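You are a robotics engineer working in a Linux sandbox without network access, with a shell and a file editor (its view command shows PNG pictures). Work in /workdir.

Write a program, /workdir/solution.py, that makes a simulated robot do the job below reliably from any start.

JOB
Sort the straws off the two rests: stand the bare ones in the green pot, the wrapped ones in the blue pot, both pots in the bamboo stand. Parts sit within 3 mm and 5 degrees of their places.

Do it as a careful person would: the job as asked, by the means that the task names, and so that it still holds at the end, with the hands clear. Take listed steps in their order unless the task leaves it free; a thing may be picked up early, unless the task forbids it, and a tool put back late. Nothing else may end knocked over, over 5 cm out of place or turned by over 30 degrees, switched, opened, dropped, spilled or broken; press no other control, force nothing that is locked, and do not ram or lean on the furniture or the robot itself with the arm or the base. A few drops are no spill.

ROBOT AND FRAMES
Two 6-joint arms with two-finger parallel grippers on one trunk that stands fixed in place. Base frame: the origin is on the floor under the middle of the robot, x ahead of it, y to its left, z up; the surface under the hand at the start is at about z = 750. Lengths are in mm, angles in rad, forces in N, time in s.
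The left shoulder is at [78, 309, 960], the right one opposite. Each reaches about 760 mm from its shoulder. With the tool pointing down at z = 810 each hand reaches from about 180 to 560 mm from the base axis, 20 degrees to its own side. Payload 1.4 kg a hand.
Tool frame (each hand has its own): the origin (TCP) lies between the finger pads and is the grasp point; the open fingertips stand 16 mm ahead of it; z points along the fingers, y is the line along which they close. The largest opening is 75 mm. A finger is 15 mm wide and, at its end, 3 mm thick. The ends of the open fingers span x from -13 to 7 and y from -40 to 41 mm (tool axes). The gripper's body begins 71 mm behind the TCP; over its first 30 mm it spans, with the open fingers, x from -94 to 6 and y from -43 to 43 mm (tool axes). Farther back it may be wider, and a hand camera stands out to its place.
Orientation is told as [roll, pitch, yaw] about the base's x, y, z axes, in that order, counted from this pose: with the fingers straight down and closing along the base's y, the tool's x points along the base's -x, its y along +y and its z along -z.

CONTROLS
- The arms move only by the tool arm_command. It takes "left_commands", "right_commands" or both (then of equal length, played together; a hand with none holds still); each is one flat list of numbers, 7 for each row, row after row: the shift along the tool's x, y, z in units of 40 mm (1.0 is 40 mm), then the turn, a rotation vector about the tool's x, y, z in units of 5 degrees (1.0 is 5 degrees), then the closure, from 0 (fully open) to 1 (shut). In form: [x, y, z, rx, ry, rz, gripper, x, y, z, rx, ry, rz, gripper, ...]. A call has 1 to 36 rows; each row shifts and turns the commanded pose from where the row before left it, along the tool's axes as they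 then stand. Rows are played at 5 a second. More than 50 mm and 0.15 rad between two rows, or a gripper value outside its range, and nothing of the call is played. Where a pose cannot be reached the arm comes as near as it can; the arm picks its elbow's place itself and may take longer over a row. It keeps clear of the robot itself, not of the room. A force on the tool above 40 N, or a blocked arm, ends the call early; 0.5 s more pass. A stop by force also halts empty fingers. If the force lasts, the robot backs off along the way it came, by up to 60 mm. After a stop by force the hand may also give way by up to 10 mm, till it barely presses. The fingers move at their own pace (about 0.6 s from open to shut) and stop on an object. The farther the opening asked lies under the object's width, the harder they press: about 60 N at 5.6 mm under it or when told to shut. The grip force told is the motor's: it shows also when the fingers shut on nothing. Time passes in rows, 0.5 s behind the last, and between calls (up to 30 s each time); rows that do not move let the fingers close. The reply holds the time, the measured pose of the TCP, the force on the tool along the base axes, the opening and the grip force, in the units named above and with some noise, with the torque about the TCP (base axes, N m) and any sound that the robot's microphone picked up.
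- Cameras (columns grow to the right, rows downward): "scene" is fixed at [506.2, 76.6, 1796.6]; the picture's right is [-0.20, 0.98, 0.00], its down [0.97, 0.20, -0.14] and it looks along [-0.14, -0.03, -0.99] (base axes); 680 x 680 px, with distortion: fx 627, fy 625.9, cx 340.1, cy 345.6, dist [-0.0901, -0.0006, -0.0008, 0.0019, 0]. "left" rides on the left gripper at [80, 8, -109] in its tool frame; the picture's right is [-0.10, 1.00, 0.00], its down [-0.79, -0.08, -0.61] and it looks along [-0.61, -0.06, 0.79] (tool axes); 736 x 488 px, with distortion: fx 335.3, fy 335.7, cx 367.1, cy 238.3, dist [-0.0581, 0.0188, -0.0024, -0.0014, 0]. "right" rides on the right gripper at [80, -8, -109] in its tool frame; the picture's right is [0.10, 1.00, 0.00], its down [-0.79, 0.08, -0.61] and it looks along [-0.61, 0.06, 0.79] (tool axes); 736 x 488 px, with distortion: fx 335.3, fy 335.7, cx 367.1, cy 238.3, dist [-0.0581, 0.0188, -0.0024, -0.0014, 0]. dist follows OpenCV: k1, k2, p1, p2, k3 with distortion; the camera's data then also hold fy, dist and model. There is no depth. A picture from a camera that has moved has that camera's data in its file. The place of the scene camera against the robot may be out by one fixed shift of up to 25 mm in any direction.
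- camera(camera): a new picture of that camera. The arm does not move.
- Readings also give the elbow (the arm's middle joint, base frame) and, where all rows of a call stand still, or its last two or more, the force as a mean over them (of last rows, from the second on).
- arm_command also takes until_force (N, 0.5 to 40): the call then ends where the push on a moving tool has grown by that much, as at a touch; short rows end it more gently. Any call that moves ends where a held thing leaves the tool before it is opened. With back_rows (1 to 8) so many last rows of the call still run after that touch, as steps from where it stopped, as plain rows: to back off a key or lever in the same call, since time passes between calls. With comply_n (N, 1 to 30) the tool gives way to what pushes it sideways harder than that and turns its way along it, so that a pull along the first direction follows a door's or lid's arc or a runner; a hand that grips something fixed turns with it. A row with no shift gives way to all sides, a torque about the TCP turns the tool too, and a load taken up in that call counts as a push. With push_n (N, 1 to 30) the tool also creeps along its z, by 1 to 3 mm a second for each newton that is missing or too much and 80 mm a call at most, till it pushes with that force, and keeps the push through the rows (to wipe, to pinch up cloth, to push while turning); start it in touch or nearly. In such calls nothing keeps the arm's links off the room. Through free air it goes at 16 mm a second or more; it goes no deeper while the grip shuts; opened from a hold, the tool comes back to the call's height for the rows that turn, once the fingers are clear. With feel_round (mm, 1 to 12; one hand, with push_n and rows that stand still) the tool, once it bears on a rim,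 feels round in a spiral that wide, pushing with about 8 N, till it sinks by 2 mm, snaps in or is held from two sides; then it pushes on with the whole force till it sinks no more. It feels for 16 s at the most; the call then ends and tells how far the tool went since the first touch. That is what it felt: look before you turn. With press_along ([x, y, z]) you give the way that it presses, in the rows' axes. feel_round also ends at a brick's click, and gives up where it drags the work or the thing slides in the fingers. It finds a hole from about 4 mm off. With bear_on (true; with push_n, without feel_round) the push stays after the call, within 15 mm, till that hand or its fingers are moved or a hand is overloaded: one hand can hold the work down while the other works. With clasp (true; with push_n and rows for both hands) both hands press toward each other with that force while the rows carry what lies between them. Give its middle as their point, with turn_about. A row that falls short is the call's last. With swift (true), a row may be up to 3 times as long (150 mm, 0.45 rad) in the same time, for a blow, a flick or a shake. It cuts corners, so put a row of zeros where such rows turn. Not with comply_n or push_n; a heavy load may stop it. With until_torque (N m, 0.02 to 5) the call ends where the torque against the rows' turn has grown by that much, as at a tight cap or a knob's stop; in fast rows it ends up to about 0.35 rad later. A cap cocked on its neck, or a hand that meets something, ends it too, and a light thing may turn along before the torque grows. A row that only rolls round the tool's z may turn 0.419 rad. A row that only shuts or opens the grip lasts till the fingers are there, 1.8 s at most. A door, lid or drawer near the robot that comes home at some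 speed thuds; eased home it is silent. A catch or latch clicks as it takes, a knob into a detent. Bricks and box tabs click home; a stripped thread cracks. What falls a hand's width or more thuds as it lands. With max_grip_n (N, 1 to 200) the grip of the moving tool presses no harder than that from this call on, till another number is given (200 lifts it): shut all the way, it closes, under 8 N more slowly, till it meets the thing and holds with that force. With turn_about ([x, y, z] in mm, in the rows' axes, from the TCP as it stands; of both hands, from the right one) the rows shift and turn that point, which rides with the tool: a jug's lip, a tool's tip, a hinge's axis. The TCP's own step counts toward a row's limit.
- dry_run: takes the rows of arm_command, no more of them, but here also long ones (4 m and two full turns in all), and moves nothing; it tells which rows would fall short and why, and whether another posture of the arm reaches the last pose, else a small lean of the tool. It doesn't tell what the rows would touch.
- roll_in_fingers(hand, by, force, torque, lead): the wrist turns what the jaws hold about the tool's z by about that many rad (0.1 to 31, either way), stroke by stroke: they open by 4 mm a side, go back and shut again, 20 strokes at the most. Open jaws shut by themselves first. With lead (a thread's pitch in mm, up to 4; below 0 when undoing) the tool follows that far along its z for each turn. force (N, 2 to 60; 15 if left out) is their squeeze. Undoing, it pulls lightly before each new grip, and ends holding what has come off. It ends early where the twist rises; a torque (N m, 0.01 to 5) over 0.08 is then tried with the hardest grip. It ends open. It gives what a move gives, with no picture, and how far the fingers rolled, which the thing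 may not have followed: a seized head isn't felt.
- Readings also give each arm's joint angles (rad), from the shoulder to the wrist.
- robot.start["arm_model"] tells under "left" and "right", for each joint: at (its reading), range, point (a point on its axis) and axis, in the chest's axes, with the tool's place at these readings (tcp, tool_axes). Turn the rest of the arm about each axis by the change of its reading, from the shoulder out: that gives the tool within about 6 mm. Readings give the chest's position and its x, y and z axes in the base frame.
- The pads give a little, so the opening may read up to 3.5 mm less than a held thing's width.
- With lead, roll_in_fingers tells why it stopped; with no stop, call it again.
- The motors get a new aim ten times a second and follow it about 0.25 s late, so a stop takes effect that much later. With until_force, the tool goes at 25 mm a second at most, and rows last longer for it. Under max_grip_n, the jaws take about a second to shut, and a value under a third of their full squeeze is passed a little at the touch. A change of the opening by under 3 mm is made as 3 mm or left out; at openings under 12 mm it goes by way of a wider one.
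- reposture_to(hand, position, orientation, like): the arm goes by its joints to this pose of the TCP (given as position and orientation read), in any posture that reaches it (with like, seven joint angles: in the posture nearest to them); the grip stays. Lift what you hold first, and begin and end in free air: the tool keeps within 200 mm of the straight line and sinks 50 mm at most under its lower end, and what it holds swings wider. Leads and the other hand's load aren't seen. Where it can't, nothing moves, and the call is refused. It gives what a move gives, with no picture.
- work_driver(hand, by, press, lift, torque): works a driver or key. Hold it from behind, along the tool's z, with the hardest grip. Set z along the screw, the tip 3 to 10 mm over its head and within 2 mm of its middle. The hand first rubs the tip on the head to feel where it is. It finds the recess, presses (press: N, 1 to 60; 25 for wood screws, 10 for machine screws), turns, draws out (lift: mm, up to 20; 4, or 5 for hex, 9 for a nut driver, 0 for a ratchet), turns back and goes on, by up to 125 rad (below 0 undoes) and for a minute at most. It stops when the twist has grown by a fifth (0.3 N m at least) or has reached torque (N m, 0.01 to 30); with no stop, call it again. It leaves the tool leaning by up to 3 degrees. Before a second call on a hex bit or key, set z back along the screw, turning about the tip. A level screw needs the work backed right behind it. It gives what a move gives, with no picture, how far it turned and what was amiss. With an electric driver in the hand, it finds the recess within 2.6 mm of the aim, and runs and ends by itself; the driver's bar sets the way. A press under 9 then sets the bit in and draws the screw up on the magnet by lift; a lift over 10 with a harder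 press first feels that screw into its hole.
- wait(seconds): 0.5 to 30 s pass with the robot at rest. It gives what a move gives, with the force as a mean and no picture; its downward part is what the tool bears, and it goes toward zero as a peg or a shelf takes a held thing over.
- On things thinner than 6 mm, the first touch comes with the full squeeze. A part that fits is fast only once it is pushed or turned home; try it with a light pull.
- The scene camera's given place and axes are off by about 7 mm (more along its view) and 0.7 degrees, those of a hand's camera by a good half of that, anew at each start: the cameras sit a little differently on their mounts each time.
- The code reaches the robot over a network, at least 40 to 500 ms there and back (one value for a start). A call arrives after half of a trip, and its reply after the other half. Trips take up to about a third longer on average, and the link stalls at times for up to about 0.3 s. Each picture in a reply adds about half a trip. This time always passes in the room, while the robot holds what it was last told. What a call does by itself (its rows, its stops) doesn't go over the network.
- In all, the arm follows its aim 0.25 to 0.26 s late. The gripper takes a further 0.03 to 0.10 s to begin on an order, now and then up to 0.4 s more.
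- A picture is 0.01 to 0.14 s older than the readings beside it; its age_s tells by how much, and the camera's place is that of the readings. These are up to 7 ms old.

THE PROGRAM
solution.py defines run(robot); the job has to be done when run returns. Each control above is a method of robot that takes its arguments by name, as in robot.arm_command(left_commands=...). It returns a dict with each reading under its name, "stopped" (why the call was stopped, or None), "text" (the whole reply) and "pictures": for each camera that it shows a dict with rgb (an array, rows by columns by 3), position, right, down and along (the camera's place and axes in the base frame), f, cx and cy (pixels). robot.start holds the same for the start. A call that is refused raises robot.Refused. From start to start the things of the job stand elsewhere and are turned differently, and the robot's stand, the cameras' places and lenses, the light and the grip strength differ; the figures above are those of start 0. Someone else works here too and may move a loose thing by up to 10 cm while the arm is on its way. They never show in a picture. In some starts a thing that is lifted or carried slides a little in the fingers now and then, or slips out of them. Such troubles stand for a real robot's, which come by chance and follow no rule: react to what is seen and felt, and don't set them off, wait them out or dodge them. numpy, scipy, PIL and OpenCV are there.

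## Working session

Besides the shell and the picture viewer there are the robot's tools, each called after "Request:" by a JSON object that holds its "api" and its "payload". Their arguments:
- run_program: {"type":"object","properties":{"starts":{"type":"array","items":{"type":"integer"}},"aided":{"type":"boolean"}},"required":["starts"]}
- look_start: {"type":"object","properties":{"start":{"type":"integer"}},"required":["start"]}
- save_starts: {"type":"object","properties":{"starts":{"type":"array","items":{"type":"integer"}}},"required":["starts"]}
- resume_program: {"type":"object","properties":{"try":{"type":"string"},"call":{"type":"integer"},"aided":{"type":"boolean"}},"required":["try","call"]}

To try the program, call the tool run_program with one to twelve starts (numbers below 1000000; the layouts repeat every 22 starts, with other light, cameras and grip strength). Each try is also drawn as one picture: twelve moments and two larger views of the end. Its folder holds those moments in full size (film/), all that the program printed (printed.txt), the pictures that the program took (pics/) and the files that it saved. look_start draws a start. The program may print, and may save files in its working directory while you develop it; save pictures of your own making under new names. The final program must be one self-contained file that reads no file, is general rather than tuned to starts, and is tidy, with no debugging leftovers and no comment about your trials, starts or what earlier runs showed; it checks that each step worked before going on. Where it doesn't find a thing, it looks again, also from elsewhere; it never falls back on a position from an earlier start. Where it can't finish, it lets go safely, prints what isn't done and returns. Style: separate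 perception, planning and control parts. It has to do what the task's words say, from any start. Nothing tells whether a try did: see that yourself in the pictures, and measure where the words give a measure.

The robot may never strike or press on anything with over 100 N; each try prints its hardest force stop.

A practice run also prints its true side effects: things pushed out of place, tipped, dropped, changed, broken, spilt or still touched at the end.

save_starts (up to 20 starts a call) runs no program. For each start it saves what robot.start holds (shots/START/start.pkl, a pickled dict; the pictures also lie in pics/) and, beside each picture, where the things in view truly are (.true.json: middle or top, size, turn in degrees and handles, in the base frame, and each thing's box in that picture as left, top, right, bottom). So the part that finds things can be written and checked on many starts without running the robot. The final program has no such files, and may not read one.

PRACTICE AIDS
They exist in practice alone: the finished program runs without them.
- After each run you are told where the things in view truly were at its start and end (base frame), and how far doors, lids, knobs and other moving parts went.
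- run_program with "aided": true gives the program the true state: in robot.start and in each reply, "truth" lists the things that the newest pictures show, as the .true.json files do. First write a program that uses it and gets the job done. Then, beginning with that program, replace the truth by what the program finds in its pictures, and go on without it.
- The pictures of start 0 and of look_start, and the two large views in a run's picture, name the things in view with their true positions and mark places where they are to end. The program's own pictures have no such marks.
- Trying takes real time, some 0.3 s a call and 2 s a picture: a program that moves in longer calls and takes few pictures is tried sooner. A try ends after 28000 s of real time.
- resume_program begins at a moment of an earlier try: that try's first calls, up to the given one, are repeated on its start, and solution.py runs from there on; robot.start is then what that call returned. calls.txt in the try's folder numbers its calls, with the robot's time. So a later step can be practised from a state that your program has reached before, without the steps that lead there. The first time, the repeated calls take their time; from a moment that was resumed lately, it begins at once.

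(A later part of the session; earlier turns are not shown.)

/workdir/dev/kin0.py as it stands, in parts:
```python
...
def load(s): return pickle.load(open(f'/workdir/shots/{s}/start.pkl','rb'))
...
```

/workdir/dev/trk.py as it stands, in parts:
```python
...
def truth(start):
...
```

```bash
cd /workdir; cat dev/trk.py; cat dev/em2.py; cat dev/ff.py
```

```text
import sys;sys.path.insert(0,'/workdir/dev')
from base import *
from lv import *
import cv2,json
from scipy.ndimage import map_coordinates
from scipy.optimize import least_squares
def project(c,R,t,P):
    X=(P-t)@R;z=np.maximum(X[...,2],1)
    x=X[...,0]/z;y=X[...,1]/z;k1,k2,p1,p2,k3=c['dist'];r=np.minimum(x*x+y*y,2.5);f=1+k1*r+k2*r*r
    return np.stack([c['f']*(x*f+2*p1*x*y+p2*(r+2*x*x))+c['cx'],c['fy']*(y*f+p1*(r+2*y*y)+2*p2*x*y)+c['cy']],-1)
def campose(c):
    R=np.array([c['right'],c['down'],c['along']]).T;u,s,v=np.linalg.svd(R);return u@v,np.array(c['position'],float)
SH=dict(sl=125,sw=52,sh=30,hy=62.5,hr=32,pl=92,pw=85,ph=5,rv=65,rw=4,rh=22,rb=3.3,rs=4,zs=21.5,foot=28,topr=39,rim=41,rimz=147,band0=7,band1=136)
def seg(a,b,step,bright,ch,grp):
    a,b=np.array(a,float),np.array(b,float);n=step
    s=(np.arange(n)+.5)/n;P=a+s[:,None]*(b-a)
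    return np.hstack([P,np.tile((b-a)/np.linalg.norm(b-a),(n,1)),np.tile(bright,(n,1)),np.full((n,1),ch),np.full((n,1),grp)])
def circ(c,r,ang,sign,ch,grp,bright=None):
    o=np.stack([np.cos(ang),np.sin(ang),0*ang],1);n=len(ang)
    return np.hstack([c+r*o,np.stack([-o[:,1],o[:,0],0*ang],1),o*sign if bright is None else np.tile(bright,(n,1)),np.full((n,1),ch),np.full((n,1),grp)])
def model(kind,S,eye,extra=None):
    E=[]
    if kind=='stand':
        for s in(-1,1):
            E.append(seg([-S['sl']+5,s*S['sw'],S['sh']],[S['sl']-5,s*S['sw'],S['sh']],24,[0,-s,0],0,0 if s*eye[1]<52 else 1))
            E.append(seg([s*S['sl'],-S['sw']+5,S['sh']],[s*S['sl'],S['sw']-5,S['sh']],12,[-s,0,0],0,0 if s*eye[0]<125 else 1))
            E.append(circ([s*S['hy'],0,S['sh']],S['hr'],np.arange(32)*np.pi/16,1,0,2))
    if kind=='rest':
        for s in(-1,1):
            if s*eye[1]<85:E.append(seg([-85,s*S['pw'],S['ph']],[85,s*S['pw'],S['ph']],18,[0,-s,0],0,3))
            else:E.append(seg([-85,s*S['pw'],S['ph']],[85,s*S['pw'],S['ph']],18,[0,-s,0],0,4))
            E.append(seg([s*S['pl'],-50,S['ph']],[s*S['pl'],50,S['ph']],8,[-s,0,0],0,3 if s*eye[0]<92 else 4))
            for k in range(-2,3):
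                for e in(-1,1): E.append(seg([31*k-6,s*S['rv']+e*S['rw'],S['rh']],[31*k+6,s*S['rv']+e*S['rw'],S['rh']],2,[0,-e,0],0,5))
        for k,w in enumerate(extra):
            u=31*(k-2.5);d=np.array([eye[0]-u,0,eye[2]-21.5]);d/=np.linalg.norm(d);n=np.array([d[2],0,-d[0]])
            for e in(-1,1):
                o=np.array([u,0,S['zs']+.5*w])+e*n*(S['rs'] if w else S['rb'])
                E.append(seg(o+[0,-45,0],o+[0,45,0],6,n*e*(-1 if w else 1),1 if w else 0,7 if w else 6))
    if kind in('green','blue'):
        ch=2 if kind=='green' else 3
        rad=lambda z:S['foot']+(S['topr']-S['foot'])*z/148
        a=np.arctan2(eye[1],eye[0]);D=np.hypot(eye[0],eye[1]);q=(28+11*eye[2]/148)/D
        if q<.95:
            h=np.arccos(q)
            for e in(-1,1):
                o=np.array([np.cos(a+e*h),np.sin(a+e*h),0])
                E.append(seg(o*rad(15)+[0,0,15],o*rad(125)+[0,0,125],12,-o,ch,8))
            ang=a+np.linspace(-.7,.7,10)*h
            E.append(circ([0,0,S['band0']],rad(S['band0']),ang,0,ch,9,[0,0,1]))
            if eye[2]<500:E.append(circ([0,0,S['band1']],rad(S['band1']),ang,0,ch,10,[0,0,-1]))
        if eye[2]>200:
            ang=a+np.pi+np.linspace(-1,1,24)*(1.3 if eye[2]<500 else 3)
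            E.append(circ([0,0,S['rimz']],S['rim'],ang,-1,1,11))
    return np.vstack(E)
def place(E,pose_):
    R=Rz(pose_[2]);E=E.copy();E[:,:3]=E[:,:3]@R.T+[pose_[0],pose_[1],750];E[:,3:6]=E[:,3:6]@R.T;E[:,6:9]=E[:,6:9]@R.T;return E
def local(p,pose_): return Rz(-pose_[2])@(p-[pose_[0],pose_[1],750])
def channels(rgb):
    f=cv2.GaussianBlur(rgb.astype(np.float32),(0,0),.7);r,g,b=f[...,0],f[...,1],f[...,2]
    return [(r+g+b)/3,b,2*(g-(r+b)/2*0-np.maximum(r,b)),1.5*(b-r)]
def fingerhull(w):
    out=[]
    for s in(-1,1):
        out.append(np.array([[x,s*(w/2+y),z] for x,y,z in [(7,0,16),(7,4,16),(-13,0,16),(-13,4,16),(4,27,-56),(4,0,-56),(-90,0,-56),(-90,27,-56),(4,27,-66),(-90,27,-66),(-90,0,-66)]]))
    out.append(np.array([[x,y,z] for x in(6,-94) for y in(-50,50) for z in(-56,-100)]))
    return out
def segdist(a,b,c,d):
    u=b-a;v=d-c;w=a-c
    A=(u*u).sum(-1);B=(u*v).sum(-1);C=(v*v).sum(-1)+1e-9;D=(u*w).sum(-1);E=(v*w).sum(-1)
    s=np.clip((B*E-C*D)/(A*C-B*B+1e-9),0,1);t=np.clip((B*s+E)/C,0,1);s=np.clip((B*t-D)/(A+1e-9),0,1)
    return np.linalg.norm(w+s[...,None]*u-t[...,None]*v,axis=-1)
def measure(ch,c,R,t,E,L,mask):
    u=project(c,R,t,E[:,:3]);tg=project(c,R,t,E[:,:3]+E[:,3:6])-u;tg/=np.linalg.norm(tg,axis=1)[:,None]+1e-9
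    n=np.stack([-tg[:,1],tg[:,0]],1);n*=np.sign(((project(c,R,t,E[:,:3]+E[:,6:9])-u)*n).sum(1))[:,None]
    H,W=mask.shape;ok=(u[:,0]>4)&(u[:,0]<W-5)&(u[:,1]>4)&(u[:,1]<H-5)&((E[:,:3]-t)@R[:,2]>20)
    ok[ok]=mask[u[ok,1].astype(int),u[ok,0].astype(int)]==0
    s=np.arange(-L-1,L+1.01,.5);pts=u[:,None,None]+s[None,:,None,None]*n[:,None,None]+np.array([-1.5,0,1.5])[None,None,:,None]*tg[:,None,None]
    prof=np.zeros((len(E),len(s)))
    for k in range(4):
        m=(E[:,9]==k)&ok
        if m.any(): prof[m]=map_coordinates(ch[k],[pts[m][...,1],pts[m][...,0]],order=1,mode='nearest').mean(-1)
    return u,n,ok,s[2:-2],prof[:,4:]-prof[:,:-4]
def peaks(s,G,L):
    Gw=G*np.exp(-.5*(s/L)**2);i=np.clip(Gw.argmax(1),1,len(s)-2);k=np.arange(len(G))
    a,b,c=G[k,i-1],G[k,i],G[k,i+1];good=(b>=a)&(b>=c)&(b>10)
    return s[i]+.5*np.clip(.5*(a-c)/np.minimum(a-2*b+c,-1e-6),-1,1),good
def truth(start):
    o={}
    for s in (start%22,start%22+22):
      if s<40:
        for cam in('scene','left','right'):
            for x in json.load(open(f'/workdir/shots/{s}/pics/000_{cam}.true.json'))['things']: o[(x['name'],*x['centre'])]=x
    out={}
    st=[x for x in o.values() if x['name'].endswith(' straw')]
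    for x in o.values():
        p=np.array([*x['centre'][:2],np.radians(x['yaw'])])
        if x['name']=='straw rest':
            l=sorted((local(np.array(y['centre']),p)[0],y['name'][0]=='s') for y in st if np.linalg.norm(np.array(y['centre'][:2])-p[:2])<100)
            out['restL' if p[1]>0 else 'restR']=('rest',p,[int(a[1]) for a in l])
        if 'pot' in x['name']: k=x['name'].split()[0];out[k]=(k,p*[1,1,0],None)
        if 'stand' in x['name']: out['stand']=('stand',p,None)
    return out
def world(objs,S,eye,vis=None):
    Es=[];ids=[]
    for i,(k,(kind,p,ex)) in enumerate(objs.items()):
        try: E=place(model(kind,S,local(eye if vis is None else vis,p),ex),p)
        except ValueError: continue
        Es.append(E);ids.append(np.full(len(E),i))
    return np.vstack(Es),np.concatenate(ids)
def unhidden(objs,E,ids,t):
    ok=np.ones(len(E),bool)
    for i,(k,(kind,p,ex)) in enumerate(objs.items()):
        if kind in('green','blue'): ok&=(ids==i)|(segdist(E[:,:3],t,np.array([*p[:2],775]),np.array([*p[:2],885]))>46)
        if kind=='rest':
            for u in (-77.5,77.5):
                a,b=[Rz(p[2])@[u,v,21.5]+[*p[:2],750] for v in(-100,100)]
                ok&=(E[:,10]>4)|(segdist(E[:,:3],t,a,b)>6.5)
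    return ok
def gmask(c,d,h,w):
    m=np.zeros(c['rgb'].shape[:2],np.uint8)
    if h=='scene': return m
    R,t=campose(c);Rt=rpy(d[h+'_orientation']);p=np.array(d[h+'_position'])
    for H in fingerhull(w): cv2.fillConvexPoly(m,cv2.convexHull(project(c,R,t,H@Rt.T+p).astype(np.int32)),1)
    return cv2.dilate(m,np.ones((21,21),np.uint8))
def track(c,mask,objs,S=SH,R=None,t=None,wide=50):
    ch=channels(c['rgb'])
    if R is None: R,t=campose(c)
    E,ids=world(objs,S,t);vis=unhidden(objs,E,ids,t)
    def apply(x): return Rot.from_rotvec(x[:3]).as_matrix()@R,t+x[3:]
    def jac(x,n):
        u=project(c,*apply(x),E[:,:3]);h=np.array([1e-4]*3+[.01]*3)
        return np.stack([((project(c,*apply(x+np.eye(6)[i]*h[i]),E[:,:3])-u)*n).sum(1)/h[i] for i in range(6)],1)
    x=np.zeros(6);sig=np.array([.05]*3+[12]*3)
    if wide:
        u,n,ok,s,G=measure(ch,c,R,t,E,wide,mask);ok&=vis
        if ok.sum()<40: return None
        J=jac(x,n)[ok];G=np.clip(G[ok],0,40);rng=np.random.default_rng(0);mu=x.copy();C=np.diag((sig*.7)**2)
        from scipy.ndimage import maximum_filter1d,gaussian_filter1d
        for w in (9,7,5,3,2):
            Gs=gaussian_filter1d(maximum_filter1d(G,2*w+1,axis=1),w,axis=1)
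            X=rng.multivariate_normal(mu,C,3000);idx=np.clip(((X@J.T+wide)*2).round().astype(int),0,len(s)-1)
            sc=Gs[np.arange(len(G)),idx].mean(1);top=X[np.argsort(-sc)[:40]];mu=top[:10].mean(0);C=np.cov(top.T)*1.5
        x=mu
    for L in (8,6,4,3,3):
        u,n,ok,s,G=measure(ch,c,*apply(x),E,L,mask);d,good=peaks(s,G,L);good&=ok&vis
        if good.sum()<30: return None
        J=jac(x,n)[good];dx=np.zeros(6)
        for it in range(5):
            r=d[good]-J@dx;w=1/(1+(r/(L/4))**2)
            A=J.T@(J*w[:,None])+np.diag(1/sig**2);dx=np.linalg.solve(A,J.T@(w*d[good])-x/sig**2)
        x=x+dx
    r=d[good]-J@dx
    return dict(R=apply(x)[0],t=apply(x)[1],x=x,n=int((abs(r)<1.2).sum()),nv=int((ok&vis).sum()),good=good,uv=(u+d[:,None]*n),nrm=n,vis=t,E=E,ids=ids,show=ok&vis,cov=np.linalg.inv(A))
def draw(c,res):
    im=c['rgb'][:,:,::-1].copy()
    if res:
        u=project(c,res['R'],res['t'],res['E'][:,:3])
        for p,g,s,m,n in zip(u,res['good'],res['show'],res['uv'],res['nrm']):
            if s: cv2.circle(im,tuple((p*8).astype(int)),10,(0,255,0) if g and abs((m-p)@n)<1.2 else (0,0,255),-1,cv2.LINE_AA,3)
    return im
if __name__=='__main__':
    allr=[];ims=[]
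    for run,st in (('005_start0',0),('005_start8',8),('005_start14',14)):
        L=loadlog(run);objs=truth(st)
        if 'stand' not in objs: objs['stand']=('stand',np.array([445,20,-np.pi/2]),None)
        for i,d in enumerate(L):
            if 'left_position' in d: last=d
            for h,c in d['pictures'].items():
                if d['tag'] not in('c','start'): continue
                res=track(c,gmask(c,last,h,75),objs,wide=50 if h!='scene' else 25)
                if st==8 and h=='left': ims.append(draw(c,res))
                if res is None: print(st,i,h,'none');continue
                if h!='scene':
                    R,t=campose(c);p=np.array(last[h+'_position']);dp=res['R']@R.T@(p-t)+res['t']-p
                    print(st,i,h,res['n'],res['nv'],'rot',np.degrees(res['x'][:3]),'dcam',res['x'][3:],'dtcp',dp,Q(last,h))
                    res['q']=Q(last,h);res['p']=p;res['Rt']=rpy(last[h+'_orientation'])
                else: print(st,i,h,res['n'],res['nv'],np.degrees(res['x'][:3]),res['x'][3:])
                res.update(start=st,i=i,h=h,c={k:v for k,v in c.items() if k!='rgb'},objs=objs);allr.append(res)
    montage(ims[1:13],'/workdir/view/a.png',3);pickle.dump(allr,open('/workdir/dev/res1.pkl','wb'))
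from em import *
def frames(h,q):
    s=1 if h=='left' else -1
    o=[(np.array([60,300*s,960.]),np.eye(3))]
    R=Rz(-s*q[0]);p=o[0][0]+R@[20,0,0];o.append((p,R))
    R=R@Ry(q[1]);p=p+R@[0,0,264];o.append((p,R))
    R=R@Ry(q[2]-np.pi/2);p=p+R@[245,0,60];o.append((p,R))
    R=R@Ry(q[3]-np.pi/2);p=p+R@[0,0,-74];o.append((p,R))
    R=R@Rx(s*(q[4]-np.pi/2));o.append((p,R))
    R=R@Rz(s*q[5]);o.append((p+R@[-44,0,-166.3],R))
    return o
import itertools
D={}
for r in res:
    h=r['h']
    if h=='scene':continue
    R,t=campose(r['c']);p=r['p'];dR=r['R']@R.T
    y=np.r_[Rot.from_matrix(dR).as_rotvec(),dR@(p-t)+r['t']-p]
    cols=[]
    for b,F in frames(h,r['q']):
        cols+=[np.r_[F[:,i],np.cross(F[:,i],p-b)]/57.3 for i in range(3)]+[np.r_[0,0,0,F[:,i]] for i in range(3)]
    Jq,Jt,tau=design(r,h);cols+=list((Jq*tau).T[1:5]/57.3)
    D.setdefault((r['start'],h),[]).append((np.array(cols).T,y))
names=[f'{k}{a}' for k in range(7) for a in('rx','ry','rz','x','y','z')]+['g2','g3','g4','g5']
w=np.array([300]*3+[1]*3)
def fit(k,sel,show=False):
    A=np.array([a[:,sel] for a,y in D[k]]);Y=np.array([y for a,y in D[k]])
    x=np.linalg.lstsq(np.vstack([(A*w[:,None]).reshape(-1,len(sel)),.05*np.eye(len(sel))]),np.r_[(Y*w).ravel(),np.zeros(len(sel))],rcond=None)[0];e=Y-A@x
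    if show: print(k,e.std(0)*[57,57,57,1,1,1],{names[i]:round(float(v),2) for i,v in zip(sel,x)})
    return ((e*w)**2).mean()
sel=list(range(36,42))
for it in range(9):
    sc=sorted((sum(fit(k,sel+[i]) for k in D),i) for i in range(len(names)) if i not in sel);print([(names[i],round(s,2)) for s,i in sc[:4]]);sel.append(sc[0][1])
    if it in(2,3,8):
        for k in D: fit(k,sel,True)
from trk import *
from kin0 import load
from scipy.ndimage import maximum_filter1d,gaussian_filter1d
c0=load(0)['pictures']['left']
# nominal mounts
for h in('left','right'):
    a=[];b=[]
    for s in range(40):
        d=load(s);R,t=campose(d['pictures'][h]);Rt=rpy(d[h+'_orientation']);a.append(Rt.T@(t-d[h+'_position']));b.append(Rot.from_matrix(Rt.T@R))
    b=Rot.concatenate(b);print(h,np.mean(a,0),np.std(a,0),b.mean().as_matrix().round(4).T.tolist(),np.degrees((b*b.mean().inv()).as_rotvec().std(0)))
    globals()['M'+h]=(b.mean().as_matrix(),np.mean(a,0))
print(set((load(s)['pictures'][h]['f'],load(s)['pictures'][h]['cx']) for s in range(40) for h in('left','right')))
V=np.array([[1,0.3,16],[1,2.5,16],[1,6,-8],[0,23,-42],[0,26,-52],  [1,0,16],[-9,0,13],[-25,0,-12],[-50,0,-32]],float)
V0=V.copy()
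SEG=[(0,1,2,(0,0,1)),(1,2,6,(0,1,0)),(2,3,8,(0,1,0)),(3,4,2,(0,1,0)),(5,6,2,(0,-1,0)),(6,7,6,(0,-1,0)),(7,8,6,(0,-1,0))]
def fm(V,w):
    E=[]
    for s in(-1,1):
        W=(V+[0,w/2,0])*[1,s,1]
        for a,b,n,br in SEG:
            if a>=5 and w<45: continue
            E.append(seg(W[a],W[b],n,np.array(br)*[1,s,1],0,a))
    return np.vstack(E)
groups=[]
for run in('005_start0','005_start8','005_start14'):
    L=loadlog(run)
    for h in('left','right'):
        P=[d['pictures'][h]['rgb'] for d in L if d['tag']=='c' and h in d['pictures']]
        g=[(channels(np.mean(P,0)),np.mean([d[h+'_grip_width'] for d in L if d['tag']=='c' and h+'_grip_width' in d]))]
        for d in L:
            if h+'_grip_width' in d: w=d[h+'_grip_width']
            if d['tag']=='finger' and h in d['pictures']: g.append((channels(d['pictures'][h]['rgb']),w))
        groups.append(dict(h=h,g=g,x=np.zeros(6)))
for s in range(40):
    if s in(0,8,14):continue
    d=load(s)
    for h in('left','right'): groups.append(dict(h=h,g=[(channels(d['pictures'][h]['rgb'])[:1]*4,d[h+'_grip_width'])],x=np.zeros(6)))
mask=np.zeros((488,736),np.uint8)
def ap(G,x): R,t=globals()['M'+G['h']];return Rot.from_rotvec(x[:3]).as_matrix()@R,t+x[3:]
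hs=np.array([1e-4]*3+[.01]*3);sig=np.array([.005]*3+[2.5]*3)
def jac(G,x,E,n):
    u=project(c0,*ap(G,x),E[:,:3]);return np.stack([((project(c0,*ap(G,x+np.eye(6)[i]*hs[i]),E[:,:3])-u)*n).sum(1)/hs[i] for i in range(6)],1)
for it in range(10):
    L=[8,6,5,4,4,3,3,3,3,3][it];n_=V.size;A=np.eye(n_)/9;B=-(V-V0).ravel()/9;rr=[]
    for G in groups if it>3 else groups[:6]:
        if it in(0,4):
            ch,w=G['g'][0];E=fm(V,w);u,n,ok,s,Gr=measure(ch,c0,*ap(G,np.zeros(6)),E,30,mask);J=jac(G,np.zeros(6),E,n);Gr=np.clip(Gr,0,15);mu=np.zeros(6);C=np.diag(sig**2*2);rng=np.random.default_rng(0)
            for w_ in(7,5,3,2):
                Gs=gaussian_filter1d(maximum_filter1d(Gr,2*w_+1,axis=1),w_,axis=1);X=rng.multivariate_normal(mu,C,3000);idx=np.clip(((X@J.T+30)*2).round().astype(int),0,len(s)-1)
                top=X[np.argsort(-Gs[np.arange(len(Gr)),idx].mean(1))[:40]];mu=top[:10].mean(0);C=np.cov(top.T)*1.5
            G['x']=mu
        Js=[];Jc=[];r=[]
        for ch,w in G['g']:
            E=fm(V,w);u,n,ok,s,Gr=measure(ch,c0,*ap(G,G['x']),E,L,mask);d,good=peaks(s,Gr,L)
            Jc.append(jac(G,G['x'],E,n)[good]);r.append(d[good])
            Js.append(np.stack([((project(c0,*ap(G,G['x']),fm(V+.01*np.eye(n_)[i].reshape(V.shape),w)[:,:3])-u)*n).sum(1)/.01 for i in range(n_)],1)[good])
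        J=np.vstack(Js);Jc=np.vstack(Jc);r=np.concatenate(r);G['n']=(abs(r)<1).sum()
        if it>5 and G['n']<35: continue
        w=1/(1+(r/(L/4))**2);rr.append(r)
        Ac=np.linalg.inv(Jc.T@(Jc*w[:,None])+np.diag(1/sig**2));X=J.T@(Jc*w[:,None]);bc=Jc.T@(w*r)-G['x']/sig**2
        A+=J.T@(J*w[:,None])-X@Ac@X.T;B+=J.T@(w*r)-X@Ac@bc;G['t']=(Ac,X,bc)
    dv=np.linalg.solve(A,B);V+=dv.reshape(V.shape)
    for G in groups:
        if 't' in G: Ac,X,bc=G.pop('t');G['x']=G['x']+Ac@(bc-X.T@dv)
    print(it,len(rr),1.48*np.median(abs(np.concatenate(rr))))
print(V.round(1).tolist())
X=np.array([G['x'] for G in groups if G['n']>=35])*[57,57,57,1,1,1];print(X[:6],X.mean(0),X.std(0),abs(X).max(0))
ims=[]
for G in groups[2:4]:
    for ch,w in G['g'][0:4:3]:
        im=cv2.cvtColor(cv2.resize((ch[0][170:420,130:660]*1.5).clip(0,255).astype(np.uint8),None,fx=2,fy=2,interpolation=cv2.INTER_CUBIC),cv2.COLOR_GRAY2BGR)
        for p in (project(c0,*ap(G,G['x']),fm(V,w)[:,:3])-[130,170])*2+.5: cv2.circle(im,tuple((p*8).astype(int)),12,(0,0,255),-1,cv2.LINE_AA,3)
        ims.append(im)
montage(ims,'/workdir/view/a.png',2)
```

View /workdir/start0/pics/000_scene.png

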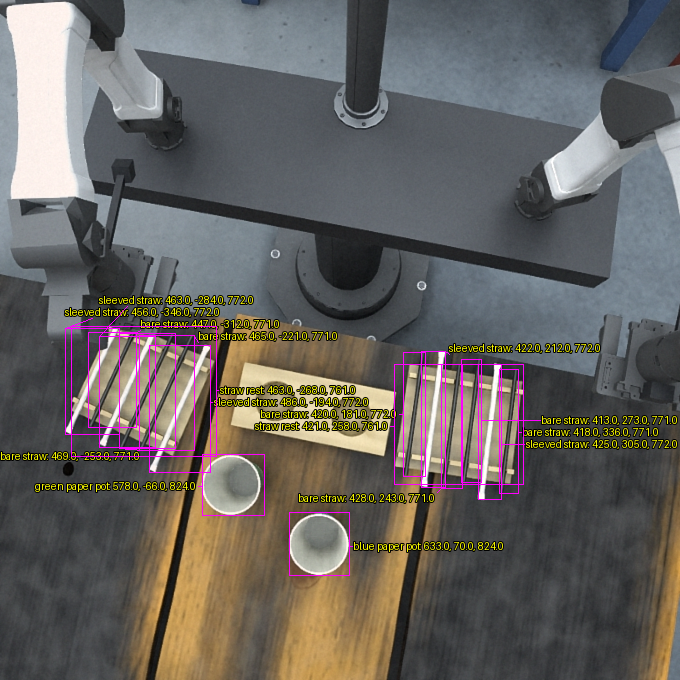

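```bash
cd /workdir; cat dev/e2.py; cat dev/lv.py dev/kin0.py dev/geo.py; python dev/trk.py > /dev/null; python - <<'E'
import sys;sys.path.insert(0,'/workdir/dev')
from trk import *
for s in range(22):
    o=truth(s);print(s,{k:(int(v[1][0]),int(v[1][1]),int(round(np.degrees(v[1][2])))) for k,v in sorted(o.items())})
E
```

```text
def run(robot):
    b=Bot(robot)
    rng=np.random.default_rng(1)
    T=robot.start['truth'];T=T['things'] if isinstance(T,dict) else T
    def both(tag,p,yaw,pitch,roll=0,g=0):
        a=dict(left=(np.array(p,float),pose(yaw,pitch,roll),g),right=(np.array(p)*[1,-1,1],pose(-yaw,pitch,-roll),g))
        if not ok('left',*a['left'][:2]): print('skip',p,yaw,pitch);return
        b.go(tag,**a);b.cam('left',tag);b.cam('right',tag)
    try:
        for g in (0,.33,.66,.97):
            both('finger',[230,480,960],60,0,0,g)
        both('c',[330,300,960],-10,0)
        both('c',[400,200,960],-20,0)
        both('c',[400,130,900],-30,5)
        both('c',[400,130,900],-70,5)
        both('c',[400,150,900],20,5)
        both('c',[440,300,860],0,0)
        both('c',[500,300,860],0,5)
        both('c',[440,300,860],-30,0,20)
        both('c',[440,300,860],0,0,-25)
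        both('c',[420,150,950],-25,30)
        both('c',[300,200,900],-25,30)
        both('c',[300,200,900],-25,50)
        both('c',[360,200,900],-15,60)
        both('c',[350,300,1000],-15,20)
        both('c',[500,380,980],-60,20)
        both('c',[620,330,900],-85,25)
        both('c',[440,400,880],-60,20)
        both('c',[400,200,960],-20,0)
        both('c',[400,300,1000],-20,30)
        for R,p in ((pose(0,0),[420,-40,940]),(pose(0,70),[480,-40,960]),(pose(45,70),[450,-40,960])):
          for g in (0,.9):
            b.go('look',left=([420,150,1020],pose(-85,50),0),right=(p,R,g));b.cam('left','look')
        b.cam('scene')
    finally: b.save()
import sys,pickle,cv2,numpy as np
def loadlog(run):
    L=pickle.load(open(f'/workdir/runs/{run}/log.pkl','rb'))
    for d in L:
        for p in d['pictures'].values():
            if 'png' in p: p['rgb']=cv2.imdecode(p.pop('png'),1)
    return L
def montage(ims,path,cols=3):
    H=max(i.shape[0] for i in ims);W=max(i.shape[1] for i in ims)
    ims=[cv2.copyMakeBorder(i,0,H-i.shape[0],0,W-i.shape[1],0) for i in ims]
    while len(ims)%cols: ims.append(ims[0]*0)
    cv2.imwrite(path,np.vstack([np.hstack(ims[i:i+cols]) for i in range(0,len(ims),cols)]))
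if __name__=='__main__':
    L=loadlog(sys.argv[1]);ims=[]
    P=[(i,c,p) for i,d in enumerate(L) for c,p in d['pictures'].items()]
    print([(k,i,c) for k,(i,c,p) in enumerate(P)])
    for k in map(int,sys.argv[3:]):
        i,c,p=P[k];im=p['rgb'][:,:,::-1].copy();cv2.putText(im,f'{k}:{i} {c}',(5,25),0,0.8,(0,0,255),2);ims.append(im)
    montage(ims,'/workdir/view/a.png',int(sys.argv[2]))
import numpy as np, pickle, json
from scipy.spatial.transform import Rotation as Rot
np.set_printoptions(precision=3,suppress=True,linewidth=160)
def load(s): return pickle.load(open(f'/workdir/shots/{s}/start.pkl','rb'))
R0=np.diag([-1.,1,-1])
def rpy(o): return Rot.from_euler('xyz',o).as_matrix()@R0
def fk(m,q):
    R=np.eye(3);t=np.zeros(3)
    pts=[]
    for a,p,ax,qq in zip(m['at'],m['point'],m['axis'],q):
        p=np.array(p);ax=np.array(ax)
        pts.append((R@p+t,R@ax))
        if np.linalg.norm(ax)<.5: continue
        Q=Rot.from_rotvec(ax/np.linalg.norm(ax)*(qq-a)).as_matrix()
        t=R@(p-Q@p)+t;R=R@Q
    return R@np.array(m['tcp'])+t, R@np.array(m['tool_axes']).T,pts
if __name__=='__main__':
  for s in (0,1,5):
    d=load(s)
    for h in ('left','right'):
        m=d['arm_model'][h]
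        p,R,pts=fk(m,[0,0,0,np.pi/2,np.pi/2,np.pi/2,0]); print(s,h,p,R.round(3).tolist()); 
        for a in pts: print('   ',a)
        c=d['pictures'][h]; Rt=rpy(d[h+'_orientation'])
        print(Rt.T@(c['position']-d[h+'_position']),Rt.T@c['right'],Rt.T@c['down'],Rt.T@c['along'],c['f'],c['cx'],c['cy'],c['dist'],c['rgb'].shape)
  for s in range(22):
    c=load(s)['pictures']['scene'];print(s,c['position'],c['along'],c['f'],c['dist'],c['rgb'].shape)
import sys;sys.path.insert(0,'/workdir/dev')
from kin0 import *
from lv import *
import cv2
def proj(c,P):
    R=np.array([c['right'],c['down'],c['along']]);P=np.asarray(P,float)
    X=(P-c['position'])@R.T
    x=X[...,0]/X[...,2];y=X[...,1]/X[...,2];k1,k2,p1,p2,k3=c['dist'];r=x*x+y*y;f=1+k1*r+k2*r*r
    return np.stack([c['f']*(x*f+2*p1*x*y+p2*(r+2*x*x))+c['cx'],c['fy']*(y*f+p1*(r+2*y*y)+2*p2*x*y)+c['cy']],-1)
def top(c,cx,cy,z,hw,hh,res):
    xs=cx+np.arange(-hh,hh,res);ys=cy+np.arange(-hw,hw,res)
    X,Y=np.meshgrid(xs,ys,indexing='ij');u=proj(c,np.stack([X,Y,X*0+z],-1)).astype(np.float32)
    return cv2.remap(c['rgb'],u[...,0],u[...,1],cv2.INTER_CUBIC)
0 {'blue': (633, 70, 0), 'green': (578, -66, 0), 'restL': (421, 258, -88), 'restR': (463, -268, -101)}
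1 {'blue': (633, 74, 0), 'green': (686, -57, 0), 'restL': (417, 208, -89), 'restR': (490, -351, -75), 'stand': (445, -30, -90)}
2 {'blue': (627, 36, 0), 'green': (569, -91, 0), 'restL': (406, 239, -89), 'restR': (476, -341, -109), 'stand': (395, -30, -90)}
3 {'blue': (695, -21, 0), 'green': (563, -171, 0), 'restL': (473, 195, -87), 'restR': (432, -374, -89), 'stand': (445, -80, -90)}
4 {'blue': (579, -26, 0), 'green': (589, -145, 0), 'restL': (423, 195, -91), 'restR': (431, -403, -90)}
5 {'blue': (712, 56, 0), 'green': (648, -75, 0), 'restL': (540, 249, -93), 'restR': (497, -342, -96)}
6 {'blue': (734, -99, 0), 'green': (631, -262, 0), 'restL': (477, 151, -92), 'restR': (509, -456, -71)}
7 {'blue': (553, 81, 0), 'green': (541, -33, 0), 'restR': (470, -275, -87), 'stand': (395, -30, -90)}
8 {'blue': (625, 118, 0), 'green': (665, -51, 0), 'restL': (487, 297, -85), 'restR': (482, -270, -97), 'stand': (445, 20, -90)}
9 {'blue': (683, 71, 0), 'green': (623, -72, 0), 'restL': (464, 296, -89), 'restR': (472, -338, -119)}
10 {'blue': (726, 36, 0), 'green': (630, -97, 0), 'restL': (535, 195, -90)}
11 {'blue': (625, 57, 0), 'green': (721, -92, 0), 'restL': (516, 254, -91)}
12 {'blue': (491, -22, 0), 'green': (587, -139, 0), 'restR': (461, -357, -93), 'stand': (345, -80, -90)}
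13 {'blue': (692, 9, 0), 'green': (704, -136, 0), 'restL': (523, 250, -90), 'restR': (543, -337, -100)}
14 {'blue': (621, 52, 0), 'green': (643, -100, 0), 'restL': (470, 297, -85), 'restR': (467, -296, -102), 'stand': (445, 20, -90)}
15 {'blue': (670, 71, 0), 'green': (647, -70, 0), 'restL': (483, 249, -90), 'restR': (451, -317, -93), 'stand': (445, -30, -90)}
16 {'blue': (588, 72, 0), 'green': (609, -40, 0), 'restL': (464, 258, -91), 'restR': (456, -224, -92)}
17 {'blue': (642, -85, 0), 'green': (606, -198, 0), 'restL': (523, 109, -89), 'restR': (476, -433, -69)}
18 {'blue': (575, -99, 0), 'green': (695, -161, 0), 'restR': (470, -368, -95), 'stand': (445, -80, -90)}
19 {'blue': (489, -12, 0), 'green': (516, -146, 0), 'restR': (383, -391, -76), 'stand': (345, -80, -90)}
20 {'blue': (616, -109, 0), 'green': (623, -221, 0), 'restR': (453, -450, -99), 'stand': (445, -130, -90)}
21 {'blue': (680, 35, 0), 'green': (648, -99, 0), 'restL': (451, 214, -91), 'restR': (497, -323, -83)}
```

View /workdir/view/a.png

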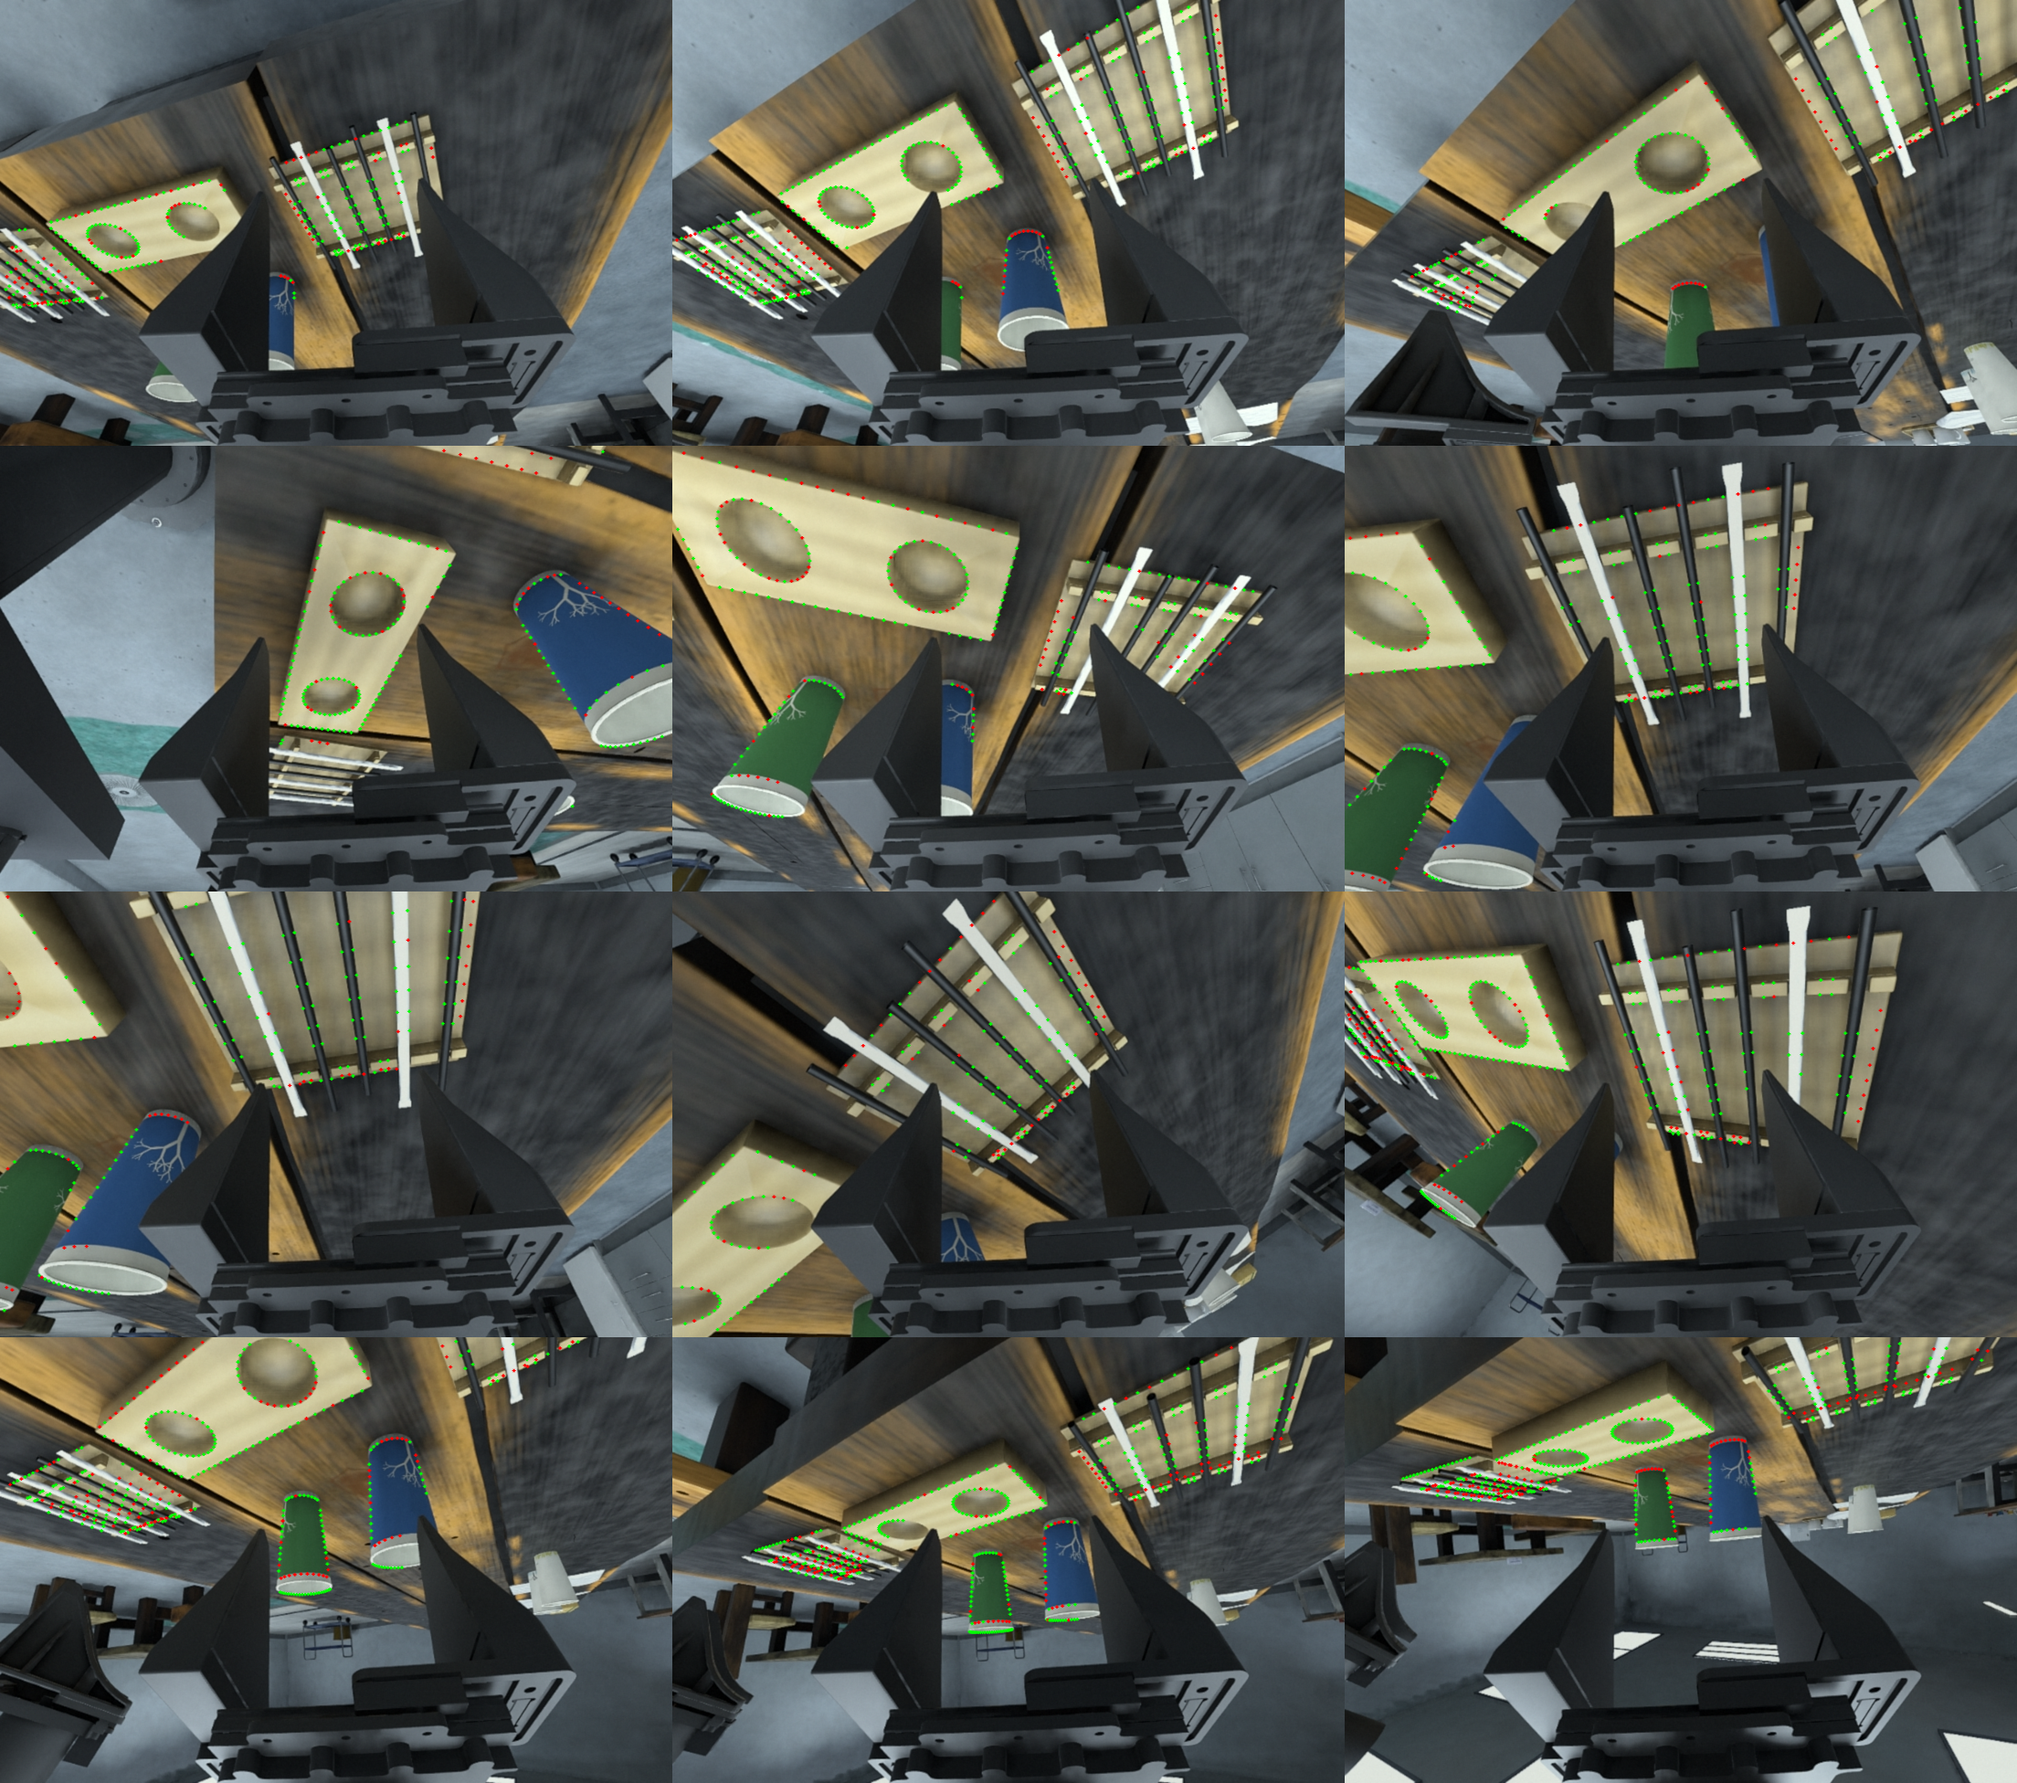

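```bash
cd /workdir; python - <<'E'
import sys;sys.path.insert(0,'/workdir/dev')
from trk import *
from kin0 import load
A=np.array([np.r_[load(s)['chest position'],np.ravel(load(s)['chest axes'])] for s in range(40)]);print(A.min(0),A.max(0))
for h in('left','right'):
    A=np.array([np.r_[load(s)[h+'_position'],load(s)[h+'_orientation']] for s in range(40)]);print(A.min(0),A.max(0))
print(load(0)['text'][:1500])
E
cat dev/em.py | head -40; cd dev; python em2.py | tail -22
```

```text
[ -0.2  -0.2 959.8   1.   -0.    0.    0.    1.    0.    0.    0.    1. ] [  0.2   0.2 960.2   1.    0.    0.    0.    1.    0.    0.    0.    1. ]
[266.4    18.2   969.5    -0.009  -0.007  -0.007] [ 319.2    446.4   1019.9      0.011    0.007    0.007]
[ 175.7   -536.2    973.6     -0.011   -0.007   -0.007] [ 356.    -197.8   1031.6      0.007    0.005    0.005]
clock: 0.0
left_position: [280.8, 431.6, 971.9]
left_orientation: [0.008, 0.002, 0.005]
left_force: [0.4, 0.2, -0.4]
left_moment: [-0.02, -0.02, -0.02]
left_grip_width: 75.0
left_finger_force: 0.1
left_joint angles: [-0.457, 0.087, 0.0, 1.766, 1.286, 1.58, -0.452]
left_elbow: [99.0, 319.1, 1223.1]
right_position: [318.5, -233.2, 974.3]
right_orientation: [0.005, -0.002, 0.002]
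right_force: [-0.7, -0.2, 0.5]
right_moment: [-0.02, -0.02, -0.01]
right_grip_width: 75.0
right_finger_force: 0.0
right_joint angles: [0.216, 0.141, 0.0, 1.695, 1.302, 1.567, 0.213]
right_elbow: [115.9, -288.0, 1221.2]
chest position: [-0.0, -0.1, 960.2]
chest axes: [[1.0, -0.0004, 0.0], [0.0004, 1.0, 0.0], [0.0, 0.0, 1.0]]
from trk import *
res,S=pickle.load(open('/workdir/dev/res2.pkl','rb'))
def joints(h,q):
    s=1 if h=='left' else -1
    o=[];p=np.array([60,300*s,960.]);o.append((p,np.array([0,0,-s*1.])))
    R=Rz(-s*q[0]);p=p+R@[20,0,0];o.append((p,R[:,1]))
    R=R@Ry(q[1]);p=p+R@[0,0,264];o.append((p,R[:,1]))
    R=R@Ry(q[2]-np.pi/2);p=p+R@[245,0,60];o.append((p,R[:,1]))
    R=R@Ry(q[3]-np.pi/2);p=p+R@[0,0,-74];o.append((p,s*R[:,0]))
    R=R@Rx(s*(q[4]-np.pi/2));o.append((p,s*R[:,2]))
    return o
def design(r,h):
    p,Rt=r['p'],r['Rt'];o=joints(h,r['q'])
    Jq=np.array([np.r_[a,np.cross(a,p-b)] for b,a in o]).T
    Jt=np.block([[Rt,np.zeros((3,3))],[np.zeros((3,3)),Rt]])
    ms=[(.5*(o[1][0]+o[2][0]),1.3,2),(.5*(o[2][0]+o[3][0]),1.0,3),(o[4][0],.8,4),(p+Rt@[-44,0,-90],.7,6)]
    tau=np.array([sum(np.cross(c-b,[0,0,-9.8*m])@a/1000 for c,m,k in ms if k>j) for j,(b,a) in enumerate(o)])
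    return Jq,Jt,tau
if __name__=='__main__':
  for mode in ('t','tq','tqg'):
    for st in (0,8,14):
      for h in('left','right'):
        A=[];Y=[];W=[]
        for r in res:
            if r['start']!=st or r['h']!=h: continue
            R,t=campose(r['c']);p=r['p'];dR=r['R']@R.T
            y=np.r_[Rot.from_matrix(dR).as_rotvec(),dR@(p-t)+r['t']-p];Jq,Jt,tau=design(r,h)
            A.append(np.hstack([Jt]+([Jq[:,:5]] if 'q' in mode else [])+([(Jq*tau)[:,1:4]] if 'g' in mode else [])));Y.append(y)
        w=np.array([300]*3+[1]*3);A=np.array(A);Y=np.array(Y)
        x=np.linalg.lstsq((A*w[:,None]).reshape(-1,A.shape[2]),(Y*w).ravel(),rcond=None)[0]
        e=(Y-A@x)*[57.3,57.3,57.3,1,1,1]
        print(mode,st,h,'rms',e.std(0),'tool',np.degrees(x[:3]),x[3:6],'q',np.degrees(x[6:]))
        if mode=='tqg' and st==14: print(e)
(8, 'right') [0.26 0.21 0.18 1.08 1.56 0.9 ] {'6rx': -0.07, '6ry': -0.52, '6rz': 0.94, '6x': -1.0, '6y': -3.29, '6z': -0.56, '4ry': 4.02, '0x': 11.78, '4rx': -0.72}
(8, 'left') [0.19 0.13 0.12 0.78 0.94 0.77] {'6rx': 0.14, '6ry': 0.08, '6rz': -0.11, '6x': -1.41, '6y': -2.64, '6z': 5.69, '4ry': -3.62, '0x': -12.4, '4rx': 0.33}
(14, 'right') [0.21 0.2  0.13 1.57 1.81 1.43] {'6rx': 0.16, '6ry': -0.4, '6rz': 2.03, '6x': 1.27, '6y': -0.36, '6z': -6.07, '4ry': 5.43, '0x': 15.7, '4rx': 0.14}
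(14, 'left') [0.16 0.13 0.11 0.65 0.68 0.47] {'6rx': -0.07, '6ry': -0.15, '6rz': -2.58, '6x': 1.46, '6y': 3.47, '6z': 2.73, '4ry': 0.02, '0x': -0.2, '4rx': 0.05}
[('3ry', np.float64(4.55)), ('4x', np.float64(4.55)), ('5x', np.float64(4.55)), ('g3', np.float64(4.57))]
(0, 'right') [0.13 0.11 0.12 0.67 0.8  0.61] {'6rx': 0.42, '6ry': -0.41, '6rz': 0.21, '6x': -3.87, '6y': 0.88, '6z': 1.79, '4ry': -0.88, '0x': -5.86, '4rx': 0.59, '3ry': -0.37}
(0, 'left') [0.17 0.2  0.13 1.31 0.67 0.76] {'6rx': 0.11, '6ry': -0.65, '6rz': -2.24, '6x': -0.63, '6y': 1.37, '6z': 1.63, '4ry': -0.55, '0x': 3.71, '4rx': 0.88, '3ry': 1.44}
(8, 'right') [0.26 0.22 0.15 1.26 0.75 0.62] {'6rx': -0.02, '6ry': -0.29, '6rz': 0.93, '6x': 0.79, '6y': -3.46, '6z': 0.06, '4ry': 0.13, '0x': 13.87, '4rx': -0.71, '3ry': 3.63}
(8, 'left') [0.17 0.12 0.13 0.69 0.75 0.54] {'6rx': 0.16, '6ry': -0.06, '6rz': -0.12, '6x': -2.55, '6y': -2.71, '6z': 5.28, '4ry': -1.11, '0x': -13.81, '4rx': 0.34, '3ry': -2.35}
(14, 'right') [0.19 0.18 0.11 1.63 0.83 0.61] {'6rx': 0.2, '6ry': -0.09, '6rz': 2.01, '6x': 3.84, '6y': -0.24, '6z': -5.01, '4ry': -0.63, '0x': 19.56, '4rx': 0.17, '3ry': 5.71}
(14, 'left') [0.16 0.13 0.1  0.68 0.65 0.46] {'6rx': -0.08, '6ry': -0.13, '6rz': -2.58, '6x': 1.63, '6y': 3.48, '6z': 2.79, '4ry': -0.37, '0x': 0.02, '4rx': 0.05, '3ry': 0.36}
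[('g3', np.float64(3.65)), ('0z', np.float64(3.77)), ('1z', np.float64(3.77)), ('2ry', np.float64(3.77))]
[('0ry', np.float64(2.99)), ('1y', np.float64(3.03)), ('2y', np.float64(3.03)), ('3y', np.float64(3.03))]
[('0rz', np.float64(2.38)), ('1rz', np.float64(2.39)), ('1y', np.float64(2.41)), ('2y', np.float64(2.41))]
[('2x', np.float64(1.79)), ('1ry', np.float64(1.84)), ('g2', np.float64(2.06)), ('0y', np.float64(2.27))]
[('0y', np.float64(1.68)), ('g5', np.float64(1.7)), ('1x', np.float64(1.71)), ('1y', np.float64(1.72))]
(0, 'right') [0.08 0.09 0.11 0.31 0.68 0.38] {'6rx': 0.37, '6ry': -0.29, '6rz': 0.35, '6x': -3.3, '6y': 2.57, '6z': 1.42, '4ry': -0.94, '0x': -6.32, '4rx': 0.79, '3ry': -0.39, 'g3': 0.08, '0ry': -0.46, '0rz': -0.18, '2x': 2.13, '0y': -1.48}
(0, 'left') [0.07 0.14 0.1  0.5  0.56 0.56] {'6rx': -0.2, '6ry': -0.53, '6rz': -2.0, '6x': -1.03, '6y': 3.93, '6z': 2.73, '4ry': -0.84, '0x': 3.04, '4rx': 1.14, '3ry': 1.26, 'g3': 0.2, '0ry': -0.81, '0rz': -0.21, '2x': 3.76, '0y': -2.53}
(8, 'right') [0.09 0.14 0.11 0.43 0.56 0.66] {'6rx': 0.24, '6ry': -0.04, '6rz': 0.58, '6x': 0.99, '6y': -4.49, '6z': 2.34, '4ry': -1.62, '0x': 13.59, '4rx': -0.88, '3ry': 4.66, 'g3': 0.29, '0ry': -1.08, '0rz': 0.29, '2x': 6.54, '0y': 0.16}
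(8, 'left') [0.08 0.11 0.11 0.47 0.59 0.44] {'6rx': 0.02, '6ry': 0.12, '6rz': 0.03, '6x': -3.04, '6y': -1.98, '6z': 3.91, '4ry': -1.49, '0x': -14.64, '4rx': 0.38, '3ry': -1.84, 'g3': 0.08, '0ry': -0.79, '0rz': -0.11, '2x': 3.66, '0y': -0.27}
(14, 'right') [0.09 0.13 0.11 0.53 0.42 0.61] {'6rx': 0.29, '6ry': 0.05, '6rz': 2.09, '6x': 5.06, '6y': 0.23, '6z': -1.08, '4ry': -2.73, '0x': 19.5, '4rx': 0.25, '3ry': 6.91, 'g3': 0.29, '0ry': -0.73, '0rz': -0.13, '2x': 6.03, '0y': 0.17}
(14, 'left') [0.08 0.11 0.09 0.42 0.51 0.41] {'6rx': -0.25, '6ry': 0.01, '6rz': -2.44, '6x': 1.51, '6y': 4.38, '6z': 3.07, '4ry': -0.6, '0x': -0.52, '4rx': 0.15, '3ry': 0.32, 'g3': 0.15, '0ry': -0.7, '0rz': -0.1, '2x': 3.2, '0y': -0.75}
```

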